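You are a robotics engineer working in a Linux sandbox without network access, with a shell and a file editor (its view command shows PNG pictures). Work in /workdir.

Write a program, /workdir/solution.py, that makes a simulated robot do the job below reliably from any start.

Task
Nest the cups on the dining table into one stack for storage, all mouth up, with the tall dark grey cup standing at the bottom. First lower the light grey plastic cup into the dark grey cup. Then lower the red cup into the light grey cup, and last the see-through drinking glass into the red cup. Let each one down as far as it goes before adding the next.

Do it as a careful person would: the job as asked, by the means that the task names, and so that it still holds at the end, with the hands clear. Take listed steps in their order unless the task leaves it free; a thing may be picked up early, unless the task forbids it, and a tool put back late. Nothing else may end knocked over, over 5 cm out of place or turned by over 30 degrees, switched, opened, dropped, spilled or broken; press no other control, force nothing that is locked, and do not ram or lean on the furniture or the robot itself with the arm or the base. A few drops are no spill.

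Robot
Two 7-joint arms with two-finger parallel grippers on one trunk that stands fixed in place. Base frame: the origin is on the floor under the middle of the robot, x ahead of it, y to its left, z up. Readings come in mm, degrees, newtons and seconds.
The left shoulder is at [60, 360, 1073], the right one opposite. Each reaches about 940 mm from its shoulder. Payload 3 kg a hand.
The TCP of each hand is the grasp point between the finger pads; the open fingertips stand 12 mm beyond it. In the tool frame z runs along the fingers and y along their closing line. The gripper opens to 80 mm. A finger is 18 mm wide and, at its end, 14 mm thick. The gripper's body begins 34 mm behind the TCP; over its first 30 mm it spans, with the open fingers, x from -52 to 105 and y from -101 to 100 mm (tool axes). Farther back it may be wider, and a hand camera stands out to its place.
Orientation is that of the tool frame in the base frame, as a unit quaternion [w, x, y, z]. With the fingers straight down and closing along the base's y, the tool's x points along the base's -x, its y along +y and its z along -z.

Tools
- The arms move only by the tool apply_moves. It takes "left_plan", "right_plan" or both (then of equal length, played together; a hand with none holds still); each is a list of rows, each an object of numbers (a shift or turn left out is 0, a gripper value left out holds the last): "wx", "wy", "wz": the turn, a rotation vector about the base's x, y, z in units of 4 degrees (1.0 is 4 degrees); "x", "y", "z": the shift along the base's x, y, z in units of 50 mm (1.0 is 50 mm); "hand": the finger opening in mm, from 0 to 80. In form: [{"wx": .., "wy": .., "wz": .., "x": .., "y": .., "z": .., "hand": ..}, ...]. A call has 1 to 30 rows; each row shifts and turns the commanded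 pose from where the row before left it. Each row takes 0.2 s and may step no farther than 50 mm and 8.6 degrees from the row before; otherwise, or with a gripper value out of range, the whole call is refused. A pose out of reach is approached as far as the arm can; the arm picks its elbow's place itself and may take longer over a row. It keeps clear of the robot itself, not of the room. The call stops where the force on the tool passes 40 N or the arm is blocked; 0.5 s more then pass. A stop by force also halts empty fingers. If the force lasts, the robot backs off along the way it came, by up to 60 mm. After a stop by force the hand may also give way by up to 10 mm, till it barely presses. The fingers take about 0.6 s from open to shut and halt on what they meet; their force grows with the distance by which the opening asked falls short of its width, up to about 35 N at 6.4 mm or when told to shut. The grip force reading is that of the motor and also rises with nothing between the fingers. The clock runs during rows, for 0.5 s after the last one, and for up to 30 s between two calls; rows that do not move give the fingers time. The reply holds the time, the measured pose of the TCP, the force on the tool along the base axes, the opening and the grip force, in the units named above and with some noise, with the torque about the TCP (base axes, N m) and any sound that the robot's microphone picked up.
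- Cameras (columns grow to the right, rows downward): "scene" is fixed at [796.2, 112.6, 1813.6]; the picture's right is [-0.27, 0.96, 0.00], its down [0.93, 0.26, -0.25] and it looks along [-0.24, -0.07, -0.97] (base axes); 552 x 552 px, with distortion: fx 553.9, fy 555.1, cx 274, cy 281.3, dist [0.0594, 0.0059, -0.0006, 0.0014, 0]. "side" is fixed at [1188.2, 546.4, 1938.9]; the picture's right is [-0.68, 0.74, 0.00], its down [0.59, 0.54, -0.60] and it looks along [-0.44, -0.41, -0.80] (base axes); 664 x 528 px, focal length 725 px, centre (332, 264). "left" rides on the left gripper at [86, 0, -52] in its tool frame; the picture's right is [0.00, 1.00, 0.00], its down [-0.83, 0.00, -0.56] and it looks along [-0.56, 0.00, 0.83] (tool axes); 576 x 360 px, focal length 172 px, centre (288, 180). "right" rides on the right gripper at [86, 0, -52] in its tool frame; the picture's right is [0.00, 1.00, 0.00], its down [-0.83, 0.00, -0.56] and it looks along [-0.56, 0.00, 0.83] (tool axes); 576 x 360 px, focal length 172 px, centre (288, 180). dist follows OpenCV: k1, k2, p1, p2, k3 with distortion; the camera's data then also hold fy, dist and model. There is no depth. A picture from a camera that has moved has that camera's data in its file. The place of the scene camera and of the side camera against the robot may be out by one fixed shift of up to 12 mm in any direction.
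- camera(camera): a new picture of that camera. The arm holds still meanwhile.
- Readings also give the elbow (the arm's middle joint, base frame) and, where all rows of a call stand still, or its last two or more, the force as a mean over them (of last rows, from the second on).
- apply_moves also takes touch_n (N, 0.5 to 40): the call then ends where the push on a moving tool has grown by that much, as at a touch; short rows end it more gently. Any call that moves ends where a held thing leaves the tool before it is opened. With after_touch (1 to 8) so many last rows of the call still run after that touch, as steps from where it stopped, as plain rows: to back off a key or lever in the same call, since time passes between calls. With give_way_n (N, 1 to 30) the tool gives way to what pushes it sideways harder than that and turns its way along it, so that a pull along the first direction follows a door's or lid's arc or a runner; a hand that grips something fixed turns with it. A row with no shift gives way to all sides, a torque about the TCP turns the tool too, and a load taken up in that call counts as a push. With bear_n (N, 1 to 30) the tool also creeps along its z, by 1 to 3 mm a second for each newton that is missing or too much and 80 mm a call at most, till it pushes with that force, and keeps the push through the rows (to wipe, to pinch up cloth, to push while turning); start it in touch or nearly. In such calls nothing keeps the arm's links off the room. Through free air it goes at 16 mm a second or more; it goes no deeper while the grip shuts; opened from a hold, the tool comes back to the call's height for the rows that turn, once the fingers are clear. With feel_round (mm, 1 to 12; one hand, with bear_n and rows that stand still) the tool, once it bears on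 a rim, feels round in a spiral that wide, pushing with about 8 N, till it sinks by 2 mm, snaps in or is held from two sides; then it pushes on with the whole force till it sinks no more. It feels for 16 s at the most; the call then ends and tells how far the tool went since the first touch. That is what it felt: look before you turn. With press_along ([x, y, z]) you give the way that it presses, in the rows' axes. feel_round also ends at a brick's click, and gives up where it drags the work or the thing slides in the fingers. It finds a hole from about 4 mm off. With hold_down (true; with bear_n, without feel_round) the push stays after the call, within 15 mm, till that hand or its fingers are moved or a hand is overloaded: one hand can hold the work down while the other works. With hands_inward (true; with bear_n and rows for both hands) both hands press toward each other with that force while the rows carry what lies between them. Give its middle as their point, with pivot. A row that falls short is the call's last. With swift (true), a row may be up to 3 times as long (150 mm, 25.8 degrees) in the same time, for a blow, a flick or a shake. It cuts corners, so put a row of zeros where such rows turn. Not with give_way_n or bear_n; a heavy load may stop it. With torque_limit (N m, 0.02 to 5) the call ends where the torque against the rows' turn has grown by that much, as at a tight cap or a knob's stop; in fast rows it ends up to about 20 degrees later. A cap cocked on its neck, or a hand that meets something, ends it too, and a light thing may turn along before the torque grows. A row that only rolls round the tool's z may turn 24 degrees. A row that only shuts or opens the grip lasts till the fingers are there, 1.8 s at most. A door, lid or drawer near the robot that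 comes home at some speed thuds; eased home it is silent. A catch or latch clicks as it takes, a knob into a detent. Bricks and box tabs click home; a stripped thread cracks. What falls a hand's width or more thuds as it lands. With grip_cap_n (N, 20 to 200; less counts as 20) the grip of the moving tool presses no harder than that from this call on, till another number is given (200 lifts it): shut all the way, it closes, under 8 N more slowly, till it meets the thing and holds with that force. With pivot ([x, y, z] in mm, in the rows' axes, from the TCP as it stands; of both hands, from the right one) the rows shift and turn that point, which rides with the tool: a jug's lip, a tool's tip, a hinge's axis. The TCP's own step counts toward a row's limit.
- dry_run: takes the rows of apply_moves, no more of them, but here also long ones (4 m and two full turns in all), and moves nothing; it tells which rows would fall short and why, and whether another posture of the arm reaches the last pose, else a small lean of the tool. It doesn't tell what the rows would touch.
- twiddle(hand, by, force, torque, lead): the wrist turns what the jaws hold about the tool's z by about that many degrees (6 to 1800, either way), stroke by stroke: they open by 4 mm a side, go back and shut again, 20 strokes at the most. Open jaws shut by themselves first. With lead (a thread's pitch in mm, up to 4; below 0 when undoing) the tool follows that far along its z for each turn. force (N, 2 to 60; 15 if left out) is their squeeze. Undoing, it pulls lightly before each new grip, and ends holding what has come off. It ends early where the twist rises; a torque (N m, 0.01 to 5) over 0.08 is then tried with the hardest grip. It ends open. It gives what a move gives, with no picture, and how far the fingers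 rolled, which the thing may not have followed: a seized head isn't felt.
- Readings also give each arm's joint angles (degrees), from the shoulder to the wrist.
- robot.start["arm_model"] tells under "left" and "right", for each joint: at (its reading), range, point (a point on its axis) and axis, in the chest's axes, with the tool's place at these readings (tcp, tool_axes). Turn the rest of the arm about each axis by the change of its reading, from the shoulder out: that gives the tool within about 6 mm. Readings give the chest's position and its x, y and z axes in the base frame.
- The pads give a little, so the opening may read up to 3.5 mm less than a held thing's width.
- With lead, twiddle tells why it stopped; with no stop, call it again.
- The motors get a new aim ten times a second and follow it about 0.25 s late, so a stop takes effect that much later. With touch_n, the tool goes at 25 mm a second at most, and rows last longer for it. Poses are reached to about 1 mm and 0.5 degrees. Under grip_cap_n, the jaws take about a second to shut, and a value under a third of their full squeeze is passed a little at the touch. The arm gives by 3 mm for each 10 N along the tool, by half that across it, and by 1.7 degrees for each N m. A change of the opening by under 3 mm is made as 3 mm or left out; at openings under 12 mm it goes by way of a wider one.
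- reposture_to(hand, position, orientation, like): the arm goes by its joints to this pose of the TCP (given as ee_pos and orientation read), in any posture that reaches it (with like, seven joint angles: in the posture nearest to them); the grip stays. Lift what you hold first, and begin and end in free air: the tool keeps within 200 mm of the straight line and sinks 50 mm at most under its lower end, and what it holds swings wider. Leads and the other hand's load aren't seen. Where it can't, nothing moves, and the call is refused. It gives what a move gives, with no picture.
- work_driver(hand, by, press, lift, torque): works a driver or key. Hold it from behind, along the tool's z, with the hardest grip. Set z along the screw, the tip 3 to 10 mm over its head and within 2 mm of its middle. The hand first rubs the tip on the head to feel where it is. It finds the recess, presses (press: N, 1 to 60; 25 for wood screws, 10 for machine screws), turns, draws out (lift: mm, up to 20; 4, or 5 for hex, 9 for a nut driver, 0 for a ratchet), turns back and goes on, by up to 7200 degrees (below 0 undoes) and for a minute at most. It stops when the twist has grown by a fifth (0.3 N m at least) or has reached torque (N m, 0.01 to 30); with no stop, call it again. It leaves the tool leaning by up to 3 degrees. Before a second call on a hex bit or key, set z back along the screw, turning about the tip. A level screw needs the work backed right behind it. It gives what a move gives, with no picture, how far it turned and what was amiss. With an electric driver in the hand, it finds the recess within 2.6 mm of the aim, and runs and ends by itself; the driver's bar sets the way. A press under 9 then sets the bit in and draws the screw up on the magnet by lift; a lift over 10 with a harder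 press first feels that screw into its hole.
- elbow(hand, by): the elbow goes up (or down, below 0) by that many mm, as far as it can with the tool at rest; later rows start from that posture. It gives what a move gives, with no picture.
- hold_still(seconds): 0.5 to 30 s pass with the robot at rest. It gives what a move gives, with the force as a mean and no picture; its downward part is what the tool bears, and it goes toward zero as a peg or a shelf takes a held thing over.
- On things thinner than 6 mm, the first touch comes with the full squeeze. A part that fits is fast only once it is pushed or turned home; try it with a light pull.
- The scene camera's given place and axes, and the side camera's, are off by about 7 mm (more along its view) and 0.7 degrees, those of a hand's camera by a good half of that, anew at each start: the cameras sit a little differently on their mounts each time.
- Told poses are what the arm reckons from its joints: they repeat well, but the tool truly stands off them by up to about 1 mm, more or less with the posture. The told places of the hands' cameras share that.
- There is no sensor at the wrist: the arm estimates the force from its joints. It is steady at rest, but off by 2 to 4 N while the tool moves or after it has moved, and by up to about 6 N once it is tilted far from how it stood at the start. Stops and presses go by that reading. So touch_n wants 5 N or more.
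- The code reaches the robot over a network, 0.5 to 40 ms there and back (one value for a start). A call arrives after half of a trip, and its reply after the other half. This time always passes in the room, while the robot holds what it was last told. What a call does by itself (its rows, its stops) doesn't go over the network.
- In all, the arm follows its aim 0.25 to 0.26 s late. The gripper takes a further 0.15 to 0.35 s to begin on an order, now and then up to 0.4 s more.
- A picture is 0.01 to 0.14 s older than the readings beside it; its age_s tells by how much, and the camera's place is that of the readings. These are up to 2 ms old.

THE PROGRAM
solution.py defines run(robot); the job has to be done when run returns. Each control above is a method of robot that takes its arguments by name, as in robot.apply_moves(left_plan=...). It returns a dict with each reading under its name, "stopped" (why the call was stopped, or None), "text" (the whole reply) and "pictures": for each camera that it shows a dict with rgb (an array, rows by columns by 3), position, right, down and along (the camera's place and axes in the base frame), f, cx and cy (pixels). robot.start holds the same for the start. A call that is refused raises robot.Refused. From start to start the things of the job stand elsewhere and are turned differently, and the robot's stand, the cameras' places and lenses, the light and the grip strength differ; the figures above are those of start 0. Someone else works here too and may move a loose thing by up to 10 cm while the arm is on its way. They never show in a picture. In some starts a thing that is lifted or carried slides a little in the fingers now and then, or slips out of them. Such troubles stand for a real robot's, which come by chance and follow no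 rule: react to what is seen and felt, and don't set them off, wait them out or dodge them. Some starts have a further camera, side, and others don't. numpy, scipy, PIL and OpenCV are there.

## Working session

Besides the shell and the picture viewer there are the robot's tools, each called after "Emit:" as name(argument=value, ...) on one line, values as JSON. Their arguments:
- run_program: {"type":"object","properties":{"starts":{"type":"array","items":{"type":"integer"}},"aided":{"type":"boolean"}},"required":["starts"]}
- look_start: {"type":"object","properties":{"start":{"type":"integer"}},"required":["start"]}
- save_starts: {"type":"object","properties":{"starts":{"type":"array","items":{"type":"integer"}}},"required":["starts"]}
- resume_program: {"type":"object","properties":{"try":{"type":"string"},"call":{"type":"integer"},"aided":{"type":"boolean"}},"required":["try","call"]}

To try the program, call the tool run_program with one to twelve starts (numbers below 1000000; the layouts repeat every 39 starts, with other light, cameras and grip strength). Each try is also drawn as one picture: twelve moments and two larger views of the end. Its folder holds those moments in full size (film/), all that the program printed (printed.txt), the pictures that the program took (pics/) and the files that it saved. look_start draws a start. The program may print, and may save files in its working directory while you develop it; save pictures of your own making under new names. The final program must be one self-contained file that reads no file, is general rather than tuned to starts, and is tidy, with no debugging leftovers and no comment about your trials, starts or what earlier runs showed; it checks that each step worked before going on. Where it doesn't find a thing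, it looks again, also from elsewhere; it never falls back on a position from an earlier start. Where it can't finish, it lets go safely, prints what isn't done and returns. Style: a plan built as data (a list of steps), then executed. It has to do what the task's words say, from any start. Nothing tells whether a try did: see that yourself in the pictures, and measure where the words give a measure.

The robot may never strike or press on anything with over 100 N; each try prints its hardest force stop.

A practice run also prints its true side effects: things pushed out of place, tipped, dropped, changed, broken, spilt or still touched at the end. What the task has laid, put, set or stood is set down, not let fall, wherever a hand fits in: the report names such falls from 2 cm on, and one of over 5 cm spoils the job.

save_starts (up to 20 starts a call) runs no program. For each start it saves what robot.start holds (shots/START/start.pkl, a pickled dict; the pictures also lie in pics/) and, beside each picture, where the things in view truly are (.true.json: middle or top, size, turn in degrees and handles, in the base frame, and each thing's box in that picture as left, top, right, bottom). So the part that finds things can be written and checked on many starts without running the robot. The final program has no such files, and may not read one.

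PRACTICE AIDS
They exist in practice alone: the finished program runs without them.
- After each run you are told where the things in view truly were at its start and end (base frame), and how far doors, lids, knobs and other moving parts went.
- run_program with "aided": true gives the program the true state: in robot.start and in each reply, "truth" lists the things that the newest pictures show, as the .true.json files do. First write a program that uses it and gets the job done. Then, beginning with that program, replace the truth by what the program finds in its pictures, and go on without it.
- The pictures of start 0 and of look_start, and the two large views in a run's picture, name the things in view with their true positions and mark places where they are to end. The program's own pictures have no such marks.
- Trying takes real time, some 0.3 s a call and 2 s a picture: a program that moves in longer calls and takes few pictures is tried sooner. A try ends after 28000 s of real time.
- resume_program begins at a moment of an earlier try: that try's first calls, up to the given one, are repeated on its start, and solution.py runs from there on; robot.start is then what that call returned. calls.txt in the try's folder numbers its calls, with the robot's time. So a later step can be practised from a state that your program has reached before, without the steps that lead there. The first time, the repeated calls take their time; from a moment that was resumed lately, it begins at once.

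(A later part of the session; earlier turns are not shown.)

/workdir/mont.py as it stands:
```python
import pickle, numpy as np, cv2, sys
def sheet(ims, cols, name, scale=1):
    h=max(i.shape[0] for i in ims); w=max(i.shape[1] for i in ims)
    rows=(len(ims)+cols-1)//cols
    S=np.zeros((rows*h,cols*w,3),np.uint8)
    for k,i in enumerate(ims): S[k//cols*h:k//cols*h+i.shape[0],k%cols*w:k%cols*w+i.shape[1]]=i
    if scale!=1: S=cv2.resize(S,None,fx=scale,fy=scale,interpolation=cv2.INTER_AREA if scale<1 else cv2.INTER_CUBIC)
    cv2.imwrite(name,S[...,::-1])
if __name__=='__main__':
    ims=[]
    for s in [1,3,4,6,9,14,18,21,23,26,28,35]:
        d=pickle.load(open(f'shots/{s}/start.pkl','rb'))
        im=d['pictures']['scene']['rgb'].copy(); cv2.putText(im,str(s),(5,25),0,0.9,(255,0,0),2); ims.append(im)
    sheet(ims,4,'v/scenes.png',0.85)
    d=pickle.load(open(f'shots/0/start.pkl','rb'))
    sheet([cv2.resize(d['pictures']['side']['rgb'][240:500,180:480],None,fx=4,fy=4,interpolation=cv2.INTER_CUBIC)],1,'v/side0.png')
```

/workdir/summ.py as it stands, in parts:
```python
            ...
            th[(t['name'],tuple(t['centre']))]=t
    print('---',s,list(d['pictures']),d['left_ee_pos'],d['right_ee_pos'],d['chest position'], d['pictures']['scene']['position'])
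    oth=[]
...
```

View /workdir/v/s.png

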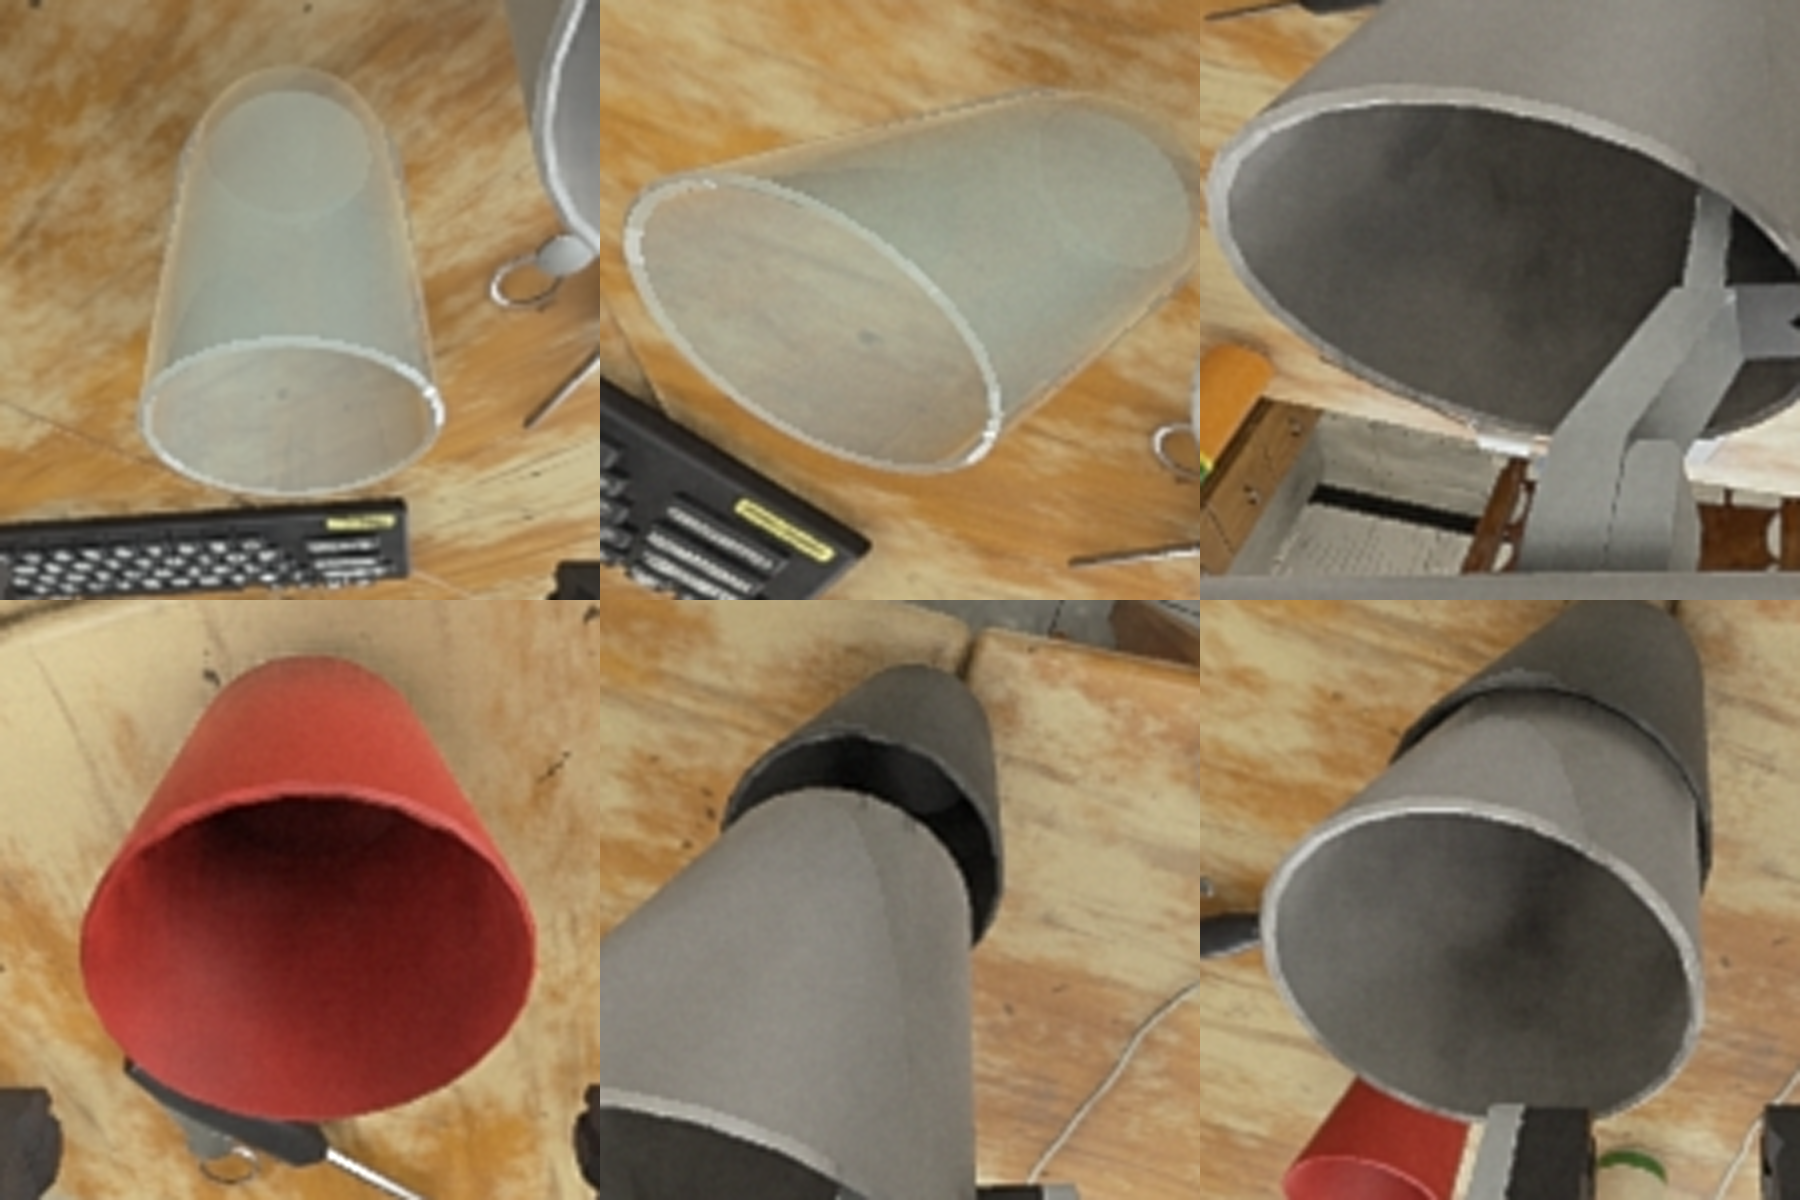

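```bash
cd /workdir; cat > dev.py <<'E'
import json, cv2, numpy as np
def load(path):
    d=json.load(open(path+'.json')); d={k:(np.array(v) if isinstance(v,list) else v) for k,v in d.items()}
    d['rgb']=cv2.imread(path+'.png')[...,::-1].copy(); return d
E
cat > prof.py <<'E'
from dev import *
from scipy.optimize import minimize
from scipy.ndimage import map_coordinates
from mont import sheet
def proj(c,P):
    q=P-c['position']; z=q@c['along']
    return np.stack([c['cx']+c['f']*(q@c['right'])/z, c['cy']+c['f']*(q@c['down'])/z],-1)
p='runs/003_start0/pics/'
T={'light':(714,23,868,40,108),'dark':(573,78,888,40,128),'red':(803,235,850,40,90),'glass':(809,-49,865,34,105)}
ims=[]
for f,n in [('003_right','light'),('019_left','light'),('010_right','dark'),('019_left','dark'),('016_left','red'),('014_left','red'),('005_right','glass'),('019_left','glass')]:
    c=load(p+f); lab=cv2.cvtColor(c['rgb'].astype(np.float32)/255,cv2.COLOR_RGB2Lab)
    x,y,z,r,h=T[n]; th=np.linspace(0,2*np.pi,90,endpoint=False); ring=np.stack([np.cos(th),np.sin(th),0*th],1)
    def S(im,uv): return np.stack([map_coordinates(im[...,k],[uv[...,1],uv[...,0]],order=1) for k in range(3)],-1)
    def edge(im,P,N):
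        a=proj(c,P); d=proj(c,P+N*.1)-a; d/=np.linalg.norm(d,axis=-1,keepdims=True)
        return np.linalg.norm(S(im,a+d*.5)-S(im,a-d*.5),axis=-1)
    v=np.array([x,y,z],float)
    for sg in (2.5,1.2,.5):
        im=cv2.GaussianBlur(lab,(0,0),sg)
        sc=lambda v:-(np.sqrt(edge(im,v+ring*r,ring)).mean()+np.sqrt(edge(im,v+ring*(r-2.5),ring)).mean())
        v=minimize(sc,v,method='Nelder-Mead',options=dict(initial_simplex=np.vstack([v,v+2*np.eye(3)]))).x
    rr=np.arange(r-6,r+3,.5)
    print(f,n,np.round(v-(x,y,z),1),'rim',[round(float(edge(im,v+ring*q,ring).mean()),1) for q in rr], rr[0])
    d=c['position']-v; az=np.arctan2(d[1],d[0]); D=np.hypot(d[0],d[1])
    for sgn in (1,-1):
        deps=np.arange(-5,h+15,.5); rs=np.arange(20,48,.25)
        dep,R=np.meshgrid(deps,rs,indexing='ij')
        k={'light':.085,'dark':.06,'red':.12,'glass':.04}[n]
        ang=az+sgn*np.arccos(np.clip((r+k*d[2])/D,-1,1))
        P=v+np.stack([R*np.cos(ang),R*np.sin(ang),-dep],-1)
        t=S(c['rgb'].astype(np.float32),proj(c,P)).clip(0,255).astype(np.uint8)
        t=cv2.resize(t,None,fx=2,fy=2); 
        for q in (25,30,35,40): t[::6,int((q-20)*8)]=(0,0,255)
        for q in (0,50,h): t[int((q+5)*4),::6]=(0,0,255)
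        ims.append(t)
sheet(ims,8,'v/s.png')
# chair
c=load('shots/0/pics/000_side'); r=load('shots/0/pics/000_right')
def ray(c,u,v): d=c['along']+c['right']*(u-c['cx'])/c['f']+c['down']*(v-c['cy'])/c['f']; return d/np.linalg.norm(d)
def tri(o):
    A=sum(np.eye(3)-np.outer(d,d) for p,d in o); b=sum((np.eye(3)-np.outer(d,d))@p for p,d in o); X=np.linalg.solve(A,b); return X,[np.linalg.norm(np.cross(X-p,d)) for p,d in o]
print(tri([(c['position'],ray(c,205,144)),(r['position'],ray(r,102,8))]), tri([(c['position'],ray(c,23,133)),(r['position'],ray(r,37,138))]))
E
python3 prof.py
```

```text
003_right light [-3.6 -5.9  1.2] rim [0.6, 0.6, 0.8, 1.2, 2.0, 4.2, 8.6, 11.7, 7.1, 4.4, 4.9, 6.7, 9.5, 7.7, 4.8, 3.2, 2.3, 1.8] 34.0
019_left light [-1.3  1.1  2. ] rim [0.8, 0.8, 0.8, 1.1, 1.9, 5.1, 10.7, 14.3, 10.1, 5.6, 7.0, 7.7, 8.5, 7.3, 5.2, 3.4, 2.4, 1.7] 34.0
010_right dark [-4.2 -3.7  1.9] rim [0.8, 1.1, 1.5, 2.5, 4.5, 7.2, 10.0, 11.6, 10.9, 9.8, 9.0, 9.0, 9.1, 7.9, 5.9, 4.3, 3.4, 2.6] 34.0
019_left dark [ 4.3 -0.9  0.3] rim [0.6, 0.7, 0.6, 0.9, 1.3, 3.4, 7.2, 10.1, 6.0, 4.5, 5.2, 7.8, 10.7, 8.0, 4.6, 4.8, 3.8, 2.4] 34.0
016_left red [0.2 1.5 4.9] rim [0.8, 0.9, 1.1, 1.6, 2.5, 4.6, 8.2, 11.7, 12.4, 10.6, 8.8, 8.7, 8.2, 5.7, 4.0, 3.0, 2.4, 2.2] 34.0
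014_left red [-3.6  0.9  3.5] rim [1.2, 1.5, 1.9, 2.7, 4.2, 6.7, 9.7, 11.8, 12.1, 10.9, 9.5, 9.6, 9.3, 7.9, 5.8, 4.1, 3.2, 2.6] 34.0
005_right glass [-8.5 -2.4  5. ] rim [2.0, 2.2, 2.5, 2.7, 3.0, 4.2, 6.4, 8.0, 7.4, 6.5, 6.6, 7.2, 6.9, 5.9, 5.0, 4.4, 4.1, 4.2] 28.0
019_left glass [-7.4  4.5  4.8] rim [1.7, 2.0, 2.4, 2.6, 2.6, 3.4, 5.2, 7.8, 7.5, 6.4, 6.1, 6.0, 5.2, 4.0, 2.7, 1.8, 1.3, 1.2] 28.0
(array([ 458.33008843, -544.40002308,  715.58806984]), [np.float64(2.2171337192426996), np.float64(2.217133719242557)]) (array([ 734.43119975, -892.42420931,  723.20229927]), [np.float64(3.683494772386643), np.float64(3.6834947723862568)])
```

View /workdir/v/s.png

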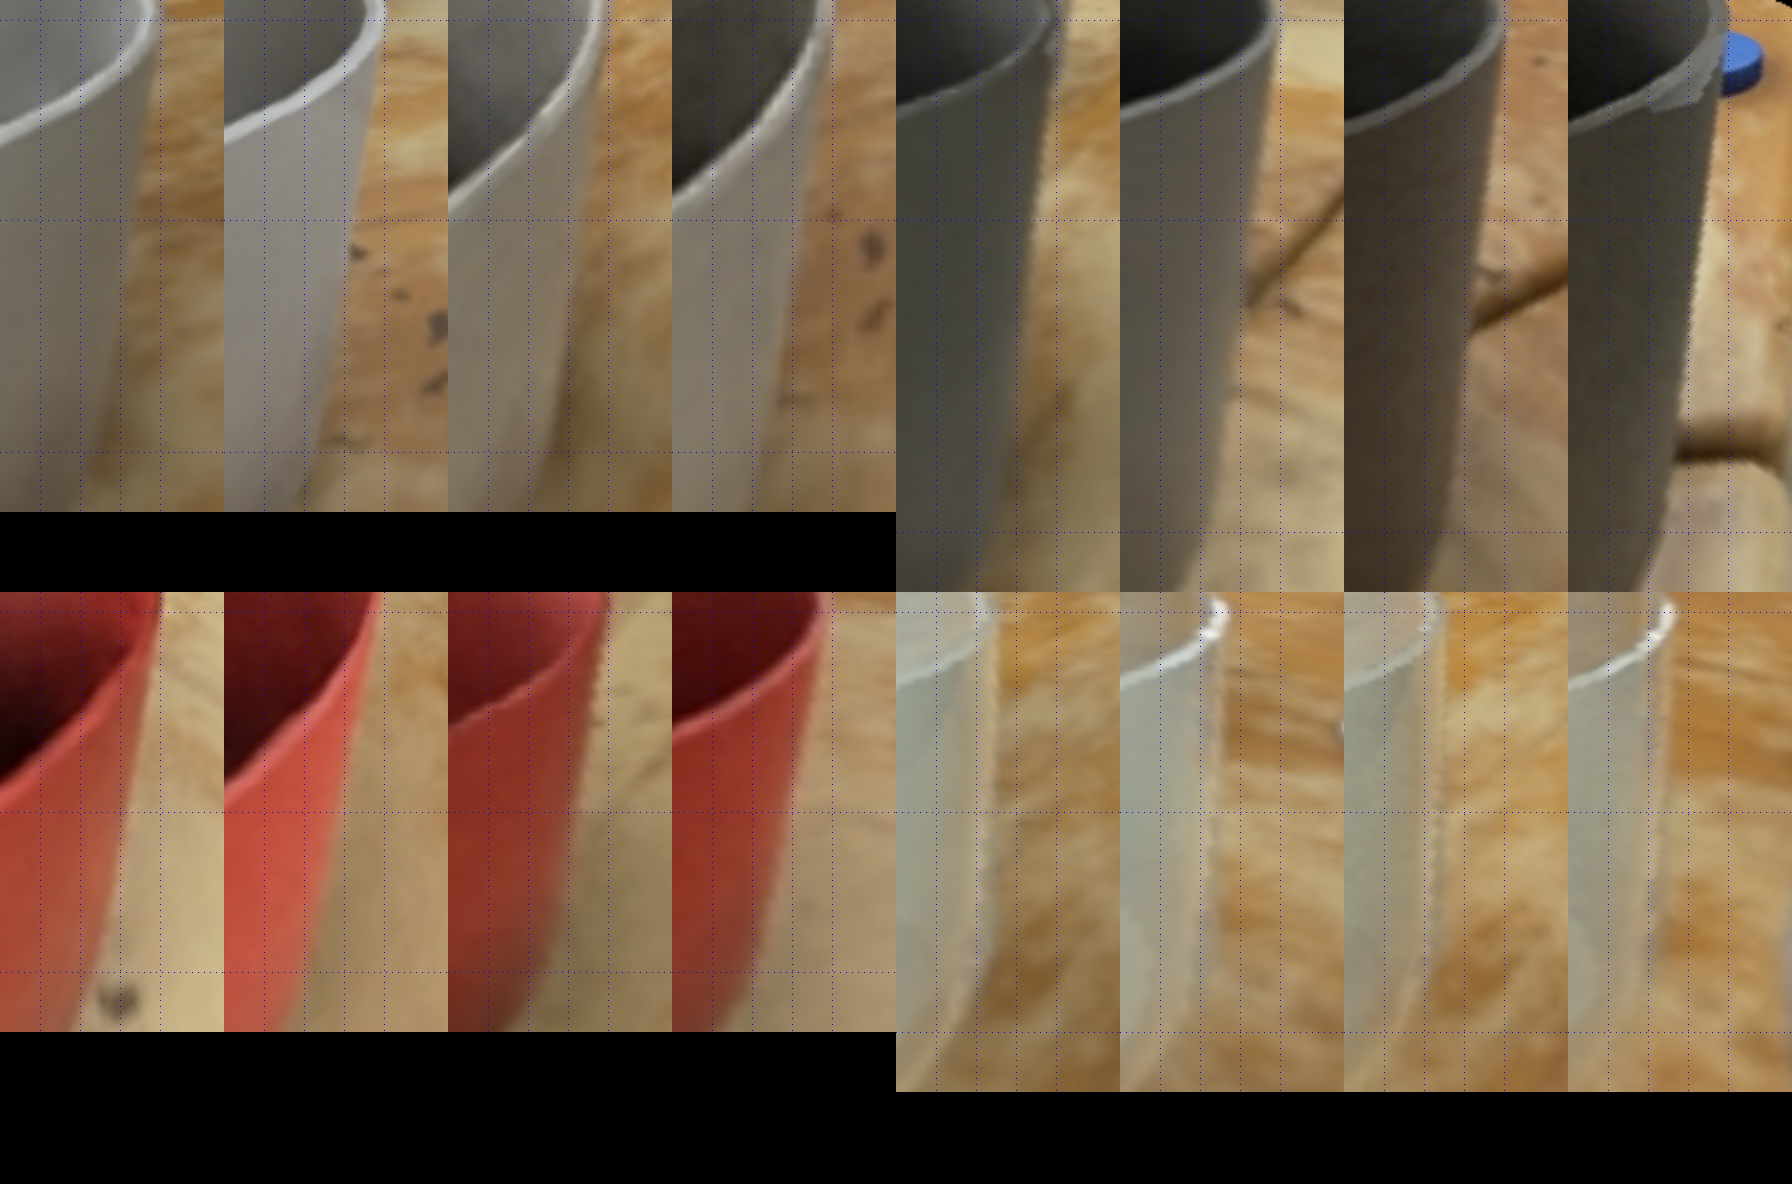

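```bash
cd /workdir; python3 - <<'E'
import cv2
from mont import sheet
def crop(f,x,y,w=380,h=130,s=5): 
    return cv2.resize(cv2.imread(f)[y:y+h,x:x+w,::-1],None,fx=s,fy=s,interpolation=cv2.INTER_CUBIC)
p='runs/003_start0/pics/'
sheet([crop(p+'016_left.png',98,220),crop('shots/21/pics/000_right.png',98,220)],1,'v/s.png')
E
```

```text
(no output)
```

View /workdir/v/s.png

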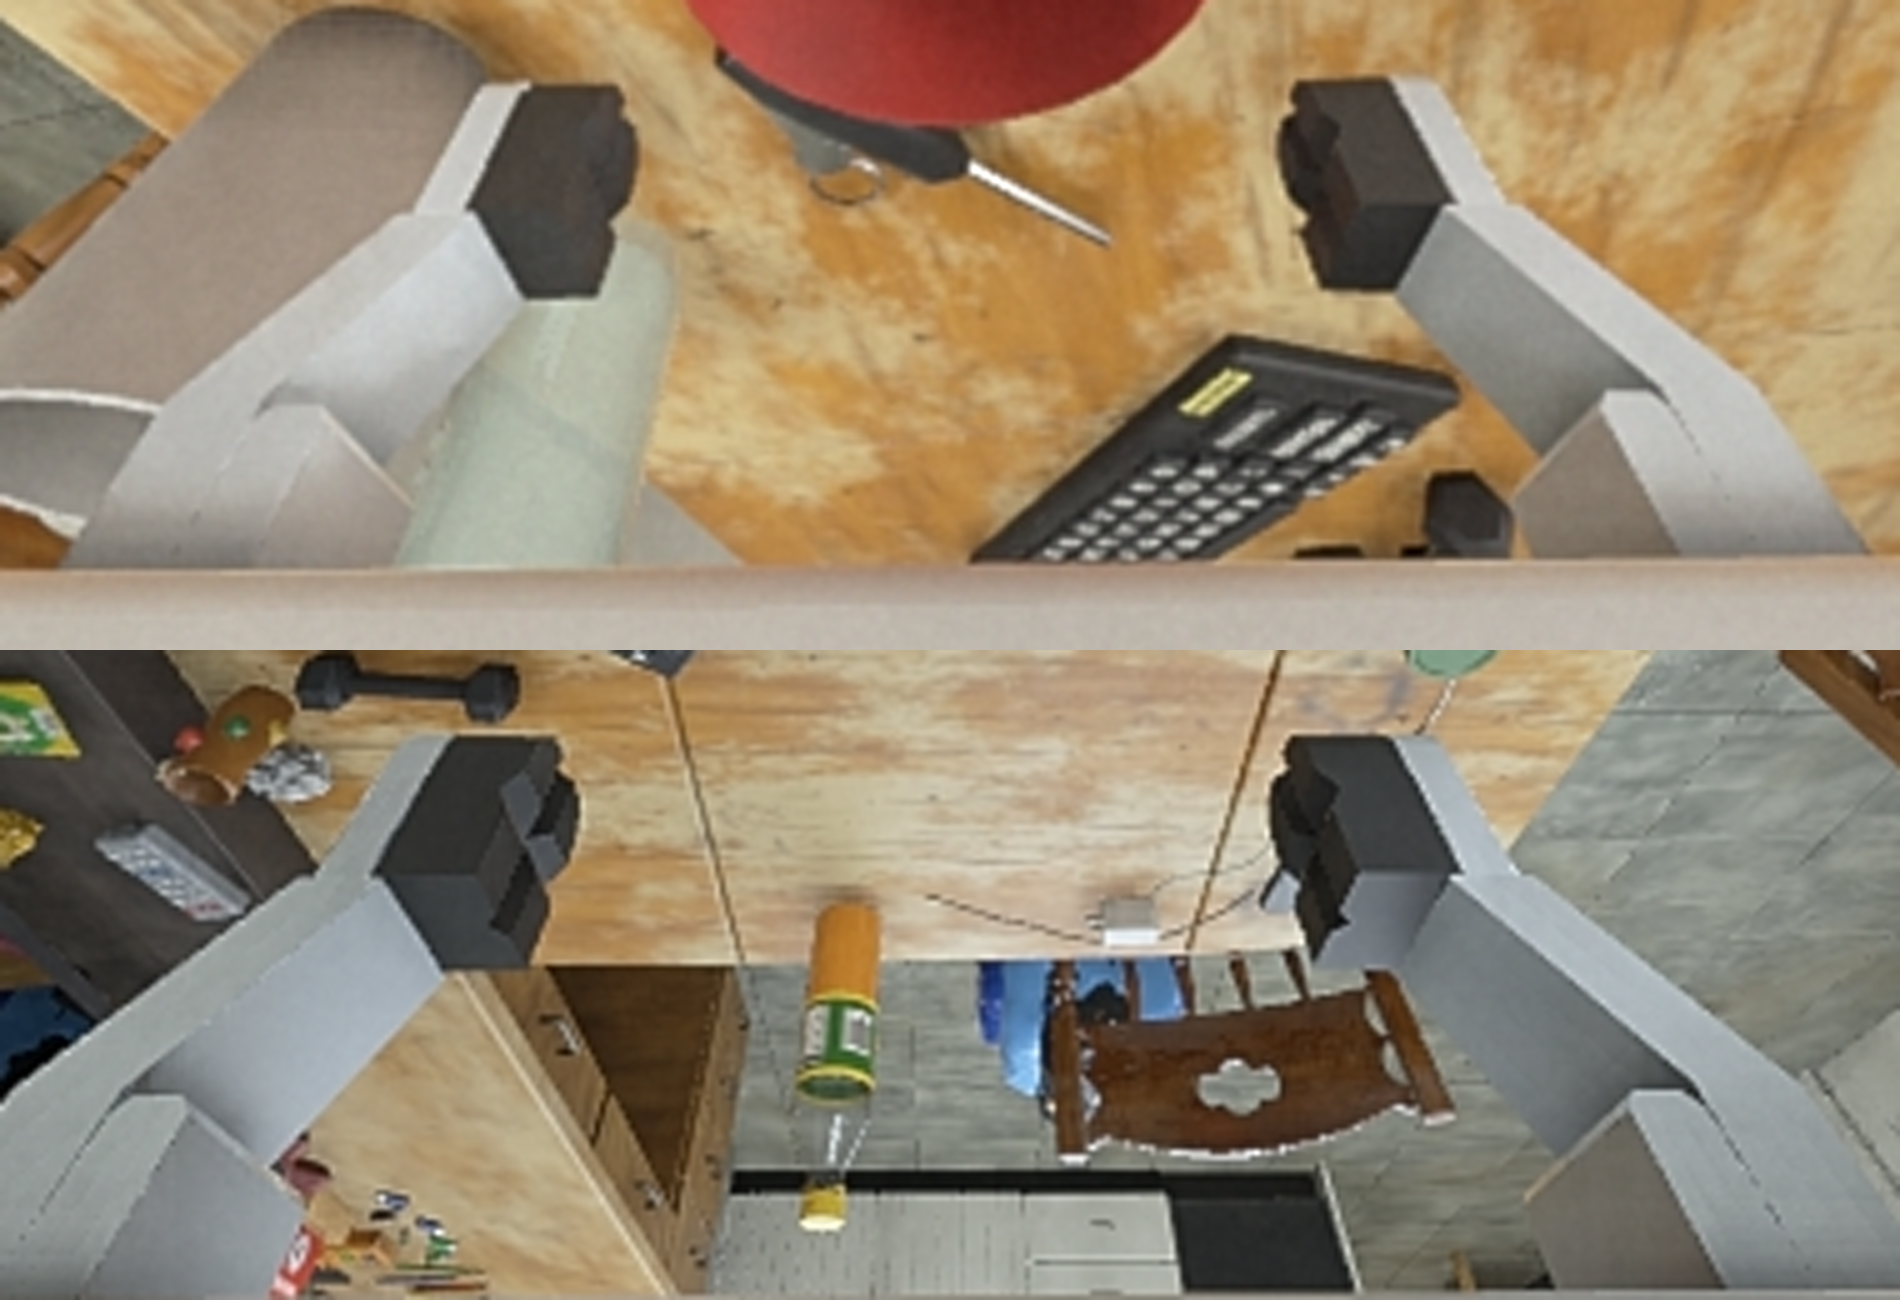

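```bash
cd /workdir; python3 - <<'E'
import pickle, numpy as np
from scipy.spatial.transform import Rotation as Rot
np.set_printoptions(suppress=True,precision=3,linewidth=200)
for s in list(range(0,12))+[21,26,35]:
    d=pickle.load(open(f'shots/{s}/start.pkl','rb'))
    for a in ('left','right'):
        c=d['pictures'][a]; q=d[a+'_orientation']; R=Rot.from_quat([*q[1:],q[0]]).as_matrix()
        print(s,a,R.T@(c['position']-d[a+'_ee_pos']),R.T@c['along'],R.T@c['right'],c['f'],c['cx'],c['cy'],c['rgb'].shape,c.get('dist'),d[a+'_opening'],q)
    for a in ('scene','side'):
        c=d['pictures'].get(a)
        if c: print('     ',a,c['position'],c['along'],c['f'],c['rgb'].shape,c.get('dist'),c.get('model'))
print({(k,c.get('model'),c['rgb'].shape) for s in range(40) for k,c in pickle.load(open(f'shots/{s}/start.pkl','rb'))['pictures'].items()})
E
```

```text
0 left [ 86.    0.5 -51.8] [-0.562 -0.001  0.827] [0.001 1.    0.002] 172.2 288.0 180.0 (360, 576, 3) None 79.9 [0.0, 0.0, 1.0, 0.0]
0 right [ 86.5  -0.2 -53.6] [-0.562 -0.002  0.827] [0.    1.    0.002] 172.2 288.0 180.0 (360, 576, 3) None 79.9 [0.0, 0.0, 1.0, 0.0]
      scene [ 796.2  112.6 1813.6] [-0.243 -0.069 -0.968] 553.9 (552, 552, 3) [ 0.059  0.006 -0.001  0.001  0.   ] radial
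      side [1188.2  546.4 1938.9] [-0.44  -0.406 -0.801] 725.3 (528, 664, 3) None None
1 left [ 86.8   0.4 -51.6] [-0.562 -0.001  0.827] [-0.     1.     0.001] 172.2 288.0 180.0 (360, 576, 3) None 80.0 [0.0, 0.0, 1.0, 0.0]
1 right [ 86.2  -0.2 -53.1] [-0.562 -0.001  0.827] [0.    1.    0.001] 172.2 288.0 180.0 (360, 576, 3) None 80.0 [0.0, 0.0, 1.0, 0.0]
      scene [ 953.4   32.8 1740.6] [-0.409  0.084 -0.909] 524.0 (552, 552, 3) [ 0.059  0.006 -0.001  0.001  0.   ] radial
      side [ 980.9  659.6 1909.4] [-0.279 -0.551 -0.787] 725.3 (528, 664, 3) None None
2 left [ 87.7  -0.6 -51. ] [-0.562 -0.002  0.827] [-0.001  1.     0.002] 172.2 288.0 180.0 (360, 576, 3) None 79.9 [0.0, 0.0, 1.0, 0.0]
2 right [ 86.394   0.306 -52.972] [-0.563 -0.003  0.827] [-0.002  1.     0.002] 172.2 288.0 180.0 (360, 576, 3) None 79.9 [0.001, 0.0, 1.0, 0.001]
      scene [ 777.8  103.1 1840.8] [-0.141 -0.091 -0.986] 634.9 (552, 552, 3) [ 0.059  0.006 -0.001  0.001  0.   ] radial
      side [1478.2 -134.5 1896.4] [-0.644  0.173 -0.745] 725.3 (528, 664, 3) None None
3 left [ 85.906   0.46  -51.627] [-0.563  0.     0.826] [0.001 1.    0.   ] 172.2 288.0 180.0 (360, 576, 3) None 80.0 [-0.001, 0.002, 1.0, 0.001]
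3 right [ 86.5  -0.3 -52.9] [-0.563  0.001  0.827] [ 0.     1.    -0.001] 172.2 288.0 180.0 (360, 576, 3) None 80.0 [0.0, 0.0, 1.0, 0.0]
      scene [ 604.4  328.2 1771.1] [-0.101 -0.259 -0.961] 567.1 (552, 552, 3) [ 0.059  0.006 -0.001  0.001  0.   ] radial
      side [1087.5  -83.3 1624.9] [-0.583  0.257 -0.771] 550.9 (528, 664, 3) None None
4 left [ 86.703   0.5   -51.427] [-0.564  0.002  0.826] [ 0.002  1.    -0.001] 172.2 288.0 180.0 (360, 576, 3) None 80.1 [-0.001, 0.0, 1.0, 0.0]
4 right [ 86.2  -0.5 -53.2] [-0.563  0.001  0.826] [ 0.001  1.    -0.001] 172.2 288.0 180.0 (360, 576, 3) None 80.1 [0.0, 0.0, 1.0, 0.0]
      scene [ 408.   183.2 1786.2] [ 0.147 -0.027 -0.989] 546.7 (552, 552, 3) [ 0.059  0.006 -0.001  0.001  0.   ] radial
      side [1072.   302.6 1601.5] [-0.661 -0.171 -0.731] 593.5 (528, 664, 3) None None
5 left [ 86.      0.168 -51.8  ] [-0.562  0.001  0.827] [-0.002  1.    -0.003] 172.2 288.0 180.0 (360, 576, 3) None 80.0 [0.0, -0.001, 1.0, -0.001]
5 right [ 86.7  -0.1 -53.1] [-0.562  0.001  0.827] [-0.     1.    -0.001] 172.2 288.0 180.0 (360, 576, 3) None 80.0 [0.0, 0.0, 1.0, 0.0]
      scene [ 481.4  118.2 1830.3] [ 0.144 -0.058 -0.988] 505.8 (552, 552, 3) [ 0.059  0.006 -0.001  0.001  0.   ] radial
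      side [ 920.  -417.1 1681.7] [-0.35   0.502 -0.791] 509.0 (528, 664, 3) None None
6 left [ 86.4  -0.6 -51.6] [-0.562 -0.001  0.827] [-0.     1.     0.001] 172.2 288.0 180.0 (360, 576, 3) None 79.9 [0.0, 0.0, 1.0, 0.0]
6 right [ 86.7   0.2 -52.8] [-0.561  0.     0.828] [0. 1. 0.] 172.2 288.0 180.0 (360, 576, 3) None 79.9 [0.0, 0.0, 1.0, 0.0]
      scene [ 371.2   88.2 1747.4] [ 0.243  0.044 -0.969] 625.5 (552, 552, 3) [ 0.059  0.006 -0.001  0.001  0.   ] radial
      side [1120.1   92.3 1604.1] [-0.675  0.028 -0.737] 616.8 (528, 664, 3) None None
7 left [ 87.1  -0.6 -51.8] [-0.561 -0.002  0.828] [-0.     1.     0.002] 172.2 288.0 180.0 (360, 576, 3) None 80.0 [0.0, 0.0, 1.0, 0.0]
7 right [ 86.099   0.372 -53.5  ] [-0.561 -0.002  0.828] [-0.001  1.     0.002] 172.2 288.0 180.0 (360, 576, 3) None 80.0 [0.0, -0.001, 1.0, 0.0]
      scene [ 511.5  -73.3 1789.6] [ 0.061  0.272 -0.96 ] 541.4 (552, 552, 3) [ 0.059  0.006 -0.001  0.001  0.   ] radial
      side [1146.9 -201.3 1550.4] [-0.627  0.347 -0.698] 555.2 (528, 664, 3) None None
8 left [ 85.8   0.2 -51.7] [-0.562 -0.     0.827] [0.    1.    0.001] 172.2 288.0 180.0 (360, 576, 3) None 80.1 [0.0, 0.0, 1.0, 0.0]
8 right [ 86.7   0.  -52.9] [-0.563 -0.001  0.827] [-0.     1.     0.001] 172.2 288.0 180.0 (360, 576, 3) None 80.1 [0.0, 0.0, 1.0, 0.0]
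      scene [ 927.   221.3 1771.8] [-0.356 -0.224 -0.907] 571.5 (552, 552, 3) [ 0.059  0.006 -0.001  0.001  0.   ] radial
      side [1132.1 -352.  1544.5] [-0.545  0.505 -0.669] 600.3 (528, 664, 3) None None
9 left [ 86.404  -0.627 -51.427] [-0.563 -0.001  0.826] [-0.001  1.     0.001] 172.2 288.0 180.0 (360, 576, 3) None 80.0 [-0.001, -0.001, 1.0, 0.0]
9 right [ 86.4   0.2 -53.1] [-0.563 -0.001  0.827] [-0.001  1.     0.   ] 172.2 288.0 180.0 (360, 576, 3) None 80.0 [0.0, 0.0, 1.0, 0.0]
      scene [ 381.1  270.7 1801. ] [ 0.208 -0.287 -0.935] 547.2 (552, 552, 3) [ 0.059  0.006 -0.001  0.001  0.   ] radial
      side [1073.  -220.  1648.1] [-0.557  0.338 -0.759] 565.9 (528, 664, 3) None None
10 left [ 85.8  -0.2 -51.9] [-0.561  0.001  0.828] [-0.     1.    -0.001] 172.2 288.0 180.0 (360, 576, 3) None 80.1 [0.0, 0.0, 1.0, 0.0]
10 right [ 87.     -0.026 -53.3  ] [-0.562  0.001  0.827] [-0.001  1.    -0.002] 172.2 288.0 180.0 (360, 576, 3) None 80.1 [0.0, -0.001, 1.0, 0.0]
      scene [ 579.9   33.  1808.8] [-0.068  0.052 -0.996] 499.9 (552, 552, 3) [ 0.059  0.006 -0.001  0.001  0.   ] radial
      side [1002.  -524.7 1916.7] [-0.35   0.506 -0.788] 725.3 (528, 664, 3) None None
11 left [ 85.703  -0.4   -51.629] [-0.562 -0.     0.827] [-0.001  1.    -0.   ] 172.2 288.0 180.0 (360, 576, 3) None 79.9 [-0.001, 0.0, 1.0, 0.0]
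11 right [ 86.7   0.  -52.8] [-0.562 -0.     0.827] [-0.001  1.    -0.001] 172.2 288.0 180.0 (360, 576, 3) None 79.9 [0.0, 0.0, 1.0, 0.0]
      scene [ 745.5  201.4 1773.6] [-0.254 -0.017 -0.967] 565.7 (552, 552, 3) [ 0.059  0.006 -0.001  0.001  0.   ] radial
      side [1175.4 -330.1 1849.6] [-0.487  0.425 -0.763] 725.3 (528, 664, 3) None None
21 left [ 86.      0.272 -51.6  ] [-0.563 -0.001  0.827] [-0.002  1.     0.   ] 172.2 288.0 180.0 (360, 576, 3) None 79.9 [0.0, -0.001, 1.0, 0.0]
21 right [ 86.6     0.079 -53.   ] [-0.562 -0.001  0.827] [-0.002  1.     0.   ] 172.2 288.0 180.0 (360, 576, 3) None 79.9 [0.0, -0.001, 1.0, 0.001]
      scene [ 680.8 -331.5 1738.2] [-0.323  0.024 -0.946] 559.4 (552, 552, 3) [ 0.059  0.006 -0.001  0.001  0.   ] radial
      side [  923.8 -1187.7  2150.1] [-0.328  0.559 -0.761] 725.3 (528, 664, 3) None None
26 left [ 87.3    -0.598 -50.801] [-0.562 -0.001  0.827] [-0.001  1.     0.001] 172.2 288.0 180.0 (360, 576, 3) None 79.9 [0.0, 0.0, 1.0, 0.001]
26 right [ 86.606   0.1   -52.927] [-0.563  0.     0.827] [-0.001  1.    -0.   ] 172.2 288.0 180.0 (360, 576, 3) None 79.9 [-0.001, 0.0, 1.0, 0.0]
      scene [ 716.8 -153.8 1773.6] [-0.31  -0.221 -0.925] 737.6 (552, 552, 3) [ 0.059  0.006 -0.001  0.001  0.   ] radial
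      side [1088.8 -686.2 1949.4] [-0.544  0.314 -0.778] 725.3 (528, 664, 3) None None
35 left [ 86.704   0.5   -51.827] [-0.563 -0.001  0.826] [-0.001  1.     0.001] 172.2 288.0 180.0 (360, 576, 3) None 80.1 [-0.001, 0.0, 1.0, 0.0]
35 right [ 86.3  -0.2 -52.7] [-0.562 -0.001  0.827] [-0.001  1.     0.001] 172.2 288.0 180.0 (360, 576, 3) None 80.1 [0.0, 0.0, 1.0, 0.0]
      scene [ 800.  -202.6 1832.9] [-0.24   0.274 -0.931] 433.4 (552, 552, 3) [ 0.059  0.006 -0.001  0.001  0.   ] radial
      side [1404.4  143.9 1986.6] [-0.617 -0.065 -0.785] 725.3 (528, 664, 3) None None
{('left', None, (360, 576, 3)), ('right', None, (360, 576, 3)), ('side', None, (528, 664, 3)), ('scene', 'radial', (552, 552, 3))}
```

```bash
cd /workdir; cat > fing.py <<'E'
import pickle, numpy as np, cv2
from scipy.optimize import minimize
from scipy.ndimage import map_coordinates
from scipy.spatial.transform import Rotation as Rot
from mont import sheet
np.set_printoptions(suppress=True,precision=2,linewidth=200)
A=np.array([[0,1,0],[-.827,0,-.562],[-.562,0,.827]]); C=np.array([86,0,-52.])
def proj(P,v):
    q=(P-C-v[:3])@A.T; q=q@Rot.from_rotvec([0,0,v[3]],degrees=True).as_matrix()
    return q[...,:2]/q[...,2:]*172.2+(288,180)
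# segments for +y finger: (p0,p1), bright on the left/right by sign
def pts(E,op=80):
    P=[];T=[];S=[]
    for s in (1,-1):
        for a,b,pol in E:
            a=(np.array(a,float)+(0,op/2,0))*(1,s,1); b=(np.array(b,float)+(0,op/2,0))*(1,s,1)
            for t in np.linspace(.15,.85,10): P.append(a+t*(b-a)); T.append((b-a)/np.linalg.norm(b-a)); S.append(pol*s)
    return np.array(P),np.array(T),np.array(S)
def score(g,P,T,S,v):
    a=proj(P,v); t=proj(P+T,v)-a; t/=np.linalg.norm(t,axis=1,keepdims=True); n=np.stack([t[:,1],-t[:,0]],1)
    f=lambda uv:map_coordinates(g,uv[:,::-1].T,order=1)
    d=f(a+n*.6)-f(a-n*.6)
    e=np.where(S==0,np.abs(d)*.5,d*S)
    return np.mean(np.tanh(e/.4))
E0=[((9,10,8),(9,10,-8),1),((9,10,-8),(-9,10,-8),1),((9,0,8),(9,10,8),1)]
def fit(rgb,E,v0=None):
    g0=np.log(cv2.cvtColor(rgb,cv2.COLOR_RGB2GRAY).astype(np.float32)+20); P,T,S=pts(E)
    v=np.zeros(4) if v0 is None else v0
    for sg in (4,2,.8) if v0 is None else (.8,):
        g=cv2.GaussianBlur(g0,(0,0),sg)
        r=minimize(lambda v:-score(g,P,T,S,v)+.002*v[3]**2,v,method='Nelder-Mead',options=dict(initial_simplex=np.vstack([v,v+np.diag([sg,sg,sg,.3])/2]),xatol=.02,fatol=1e-4)); v=r.x
    return v,-r.fun,g
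if __name__=='__main__':
    ims=[pickle.load(open(f'shots/{s}/start.pkl','rb'))['pictures'][a]['rgb'] for s in range(40) for a in ('left','right')]
    par=np.array([10,8,-8,-8,10.,10])
    mk=lambda p:[((9,p[0],p[1]),(9,p[4],p[2]),1),((9,p[4],p[2]),(-9,p[5],p[3]),1),((9,0,p[1]),(9,p[0],p[1]),1)]
    for it in range(3):
        R=[fit(i,mk(par)) for i in ims]; V=np.array([r[0] for r in R]); sc=np.array([r[1] for r in R])
        m=np.median(V,0) if it==0 else V.mean(0); print('mean',m,'std',V.std(0),'score',sc.min(),sc.mean())
        V[:,:3]-=m[:3]*(1,0,1)
        def cost(p):
            P,T,S=pts(mk(p)); return -np.mean([score(r[2],P,T,S,v) for r,v in zip(R,V)])
        par=minimize(cost,par,method='Powell',options=dict(xtol=.02,ftol=1e-4)).x; print(par)
    print(np.c_[V[:,:3]@A.T,V[:,3],sc][np.argsort(sc)[:12]]); print('cam axes std',(V[:,:3]@A.T).std(0), np.abs(V).max(0), V[0::2].mean(0),V[1::2].mean(0))
    y,z=np.meshgrid(np.arange(-75,75,.1),np.arange(20,-40,-.1)); P=np.stack([9+0*y,y,z],-1)
    acc=np.mean([cv2.remap(i,*proj(P,v).astype(np.float32).transpose(2,0,1),cv2.INTER_LINEAR) for i,v in zip(ims,V)],0).astype(np.uint8)
    acc[::100,::4]=255; acc[::4,50::100]=255
    sheet([acc],1,'v/s.png')
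E
python3 fing.py
```

```text
mean [ 1.48  0.54 -3.34 -0.23] std [3.73 2.66 4.93 0.45] score 0.31643310343628794 0.5877295561394903
[ 9.39  9.62 -4.86 -3.69  9.46 10.66]
mean [ 0.84  0.36 -0.74 -0.06] std [3.02 2.67 4.48 0.27] score 0.4435588533833713 0.6972709339879924
[ 8.9   9.64 -4.49 -2.33  9.02 11.23]
mean [ 0.15  0.47 -0.1  -0.05] std [2.81 2.73 4.49 0.29] score 0.4033284779708084 0.6938500806178156
[ 8.82  9.62 -4.46 -2.26  8.92 11.2 ]
[[ 5.49 -3.09  6.42  0.25  0.4 ]
 [ 1.24 -0.89  2.4   0.18  0.43]
 [ 1.59 -3.37 -0.9   0.3   0.44]
 [ 1.6   2.04 -5.84 -0.61  0.46]
 [ 2.54 -2.62  1.17  0.06  0.51]
 [ 5.81  2.16  2.   -0.08  0.52]
 [ 1.73  2.84 -4.75 -0.    0.55]
 [-0.03 -1.56 -4.1  -0.31  0.56]
 [-1.36 -1.03  9.46 -0.34  0.58]
 [-1.85 -2.5  -1.93 -0.08  0.58]
 [ 0.98 -0.46 -5.83 -0.03  0.58]
 [ 1.86 -0.77  2.34  0.34  0.59]]
cam axes std [2.73 2.2  4.82] [ 6.65  6.28 11.41  0.99] [-0.56  0.2   0.69 -0.05] [ 0.56  0.75 -0.69 -0.05]
```

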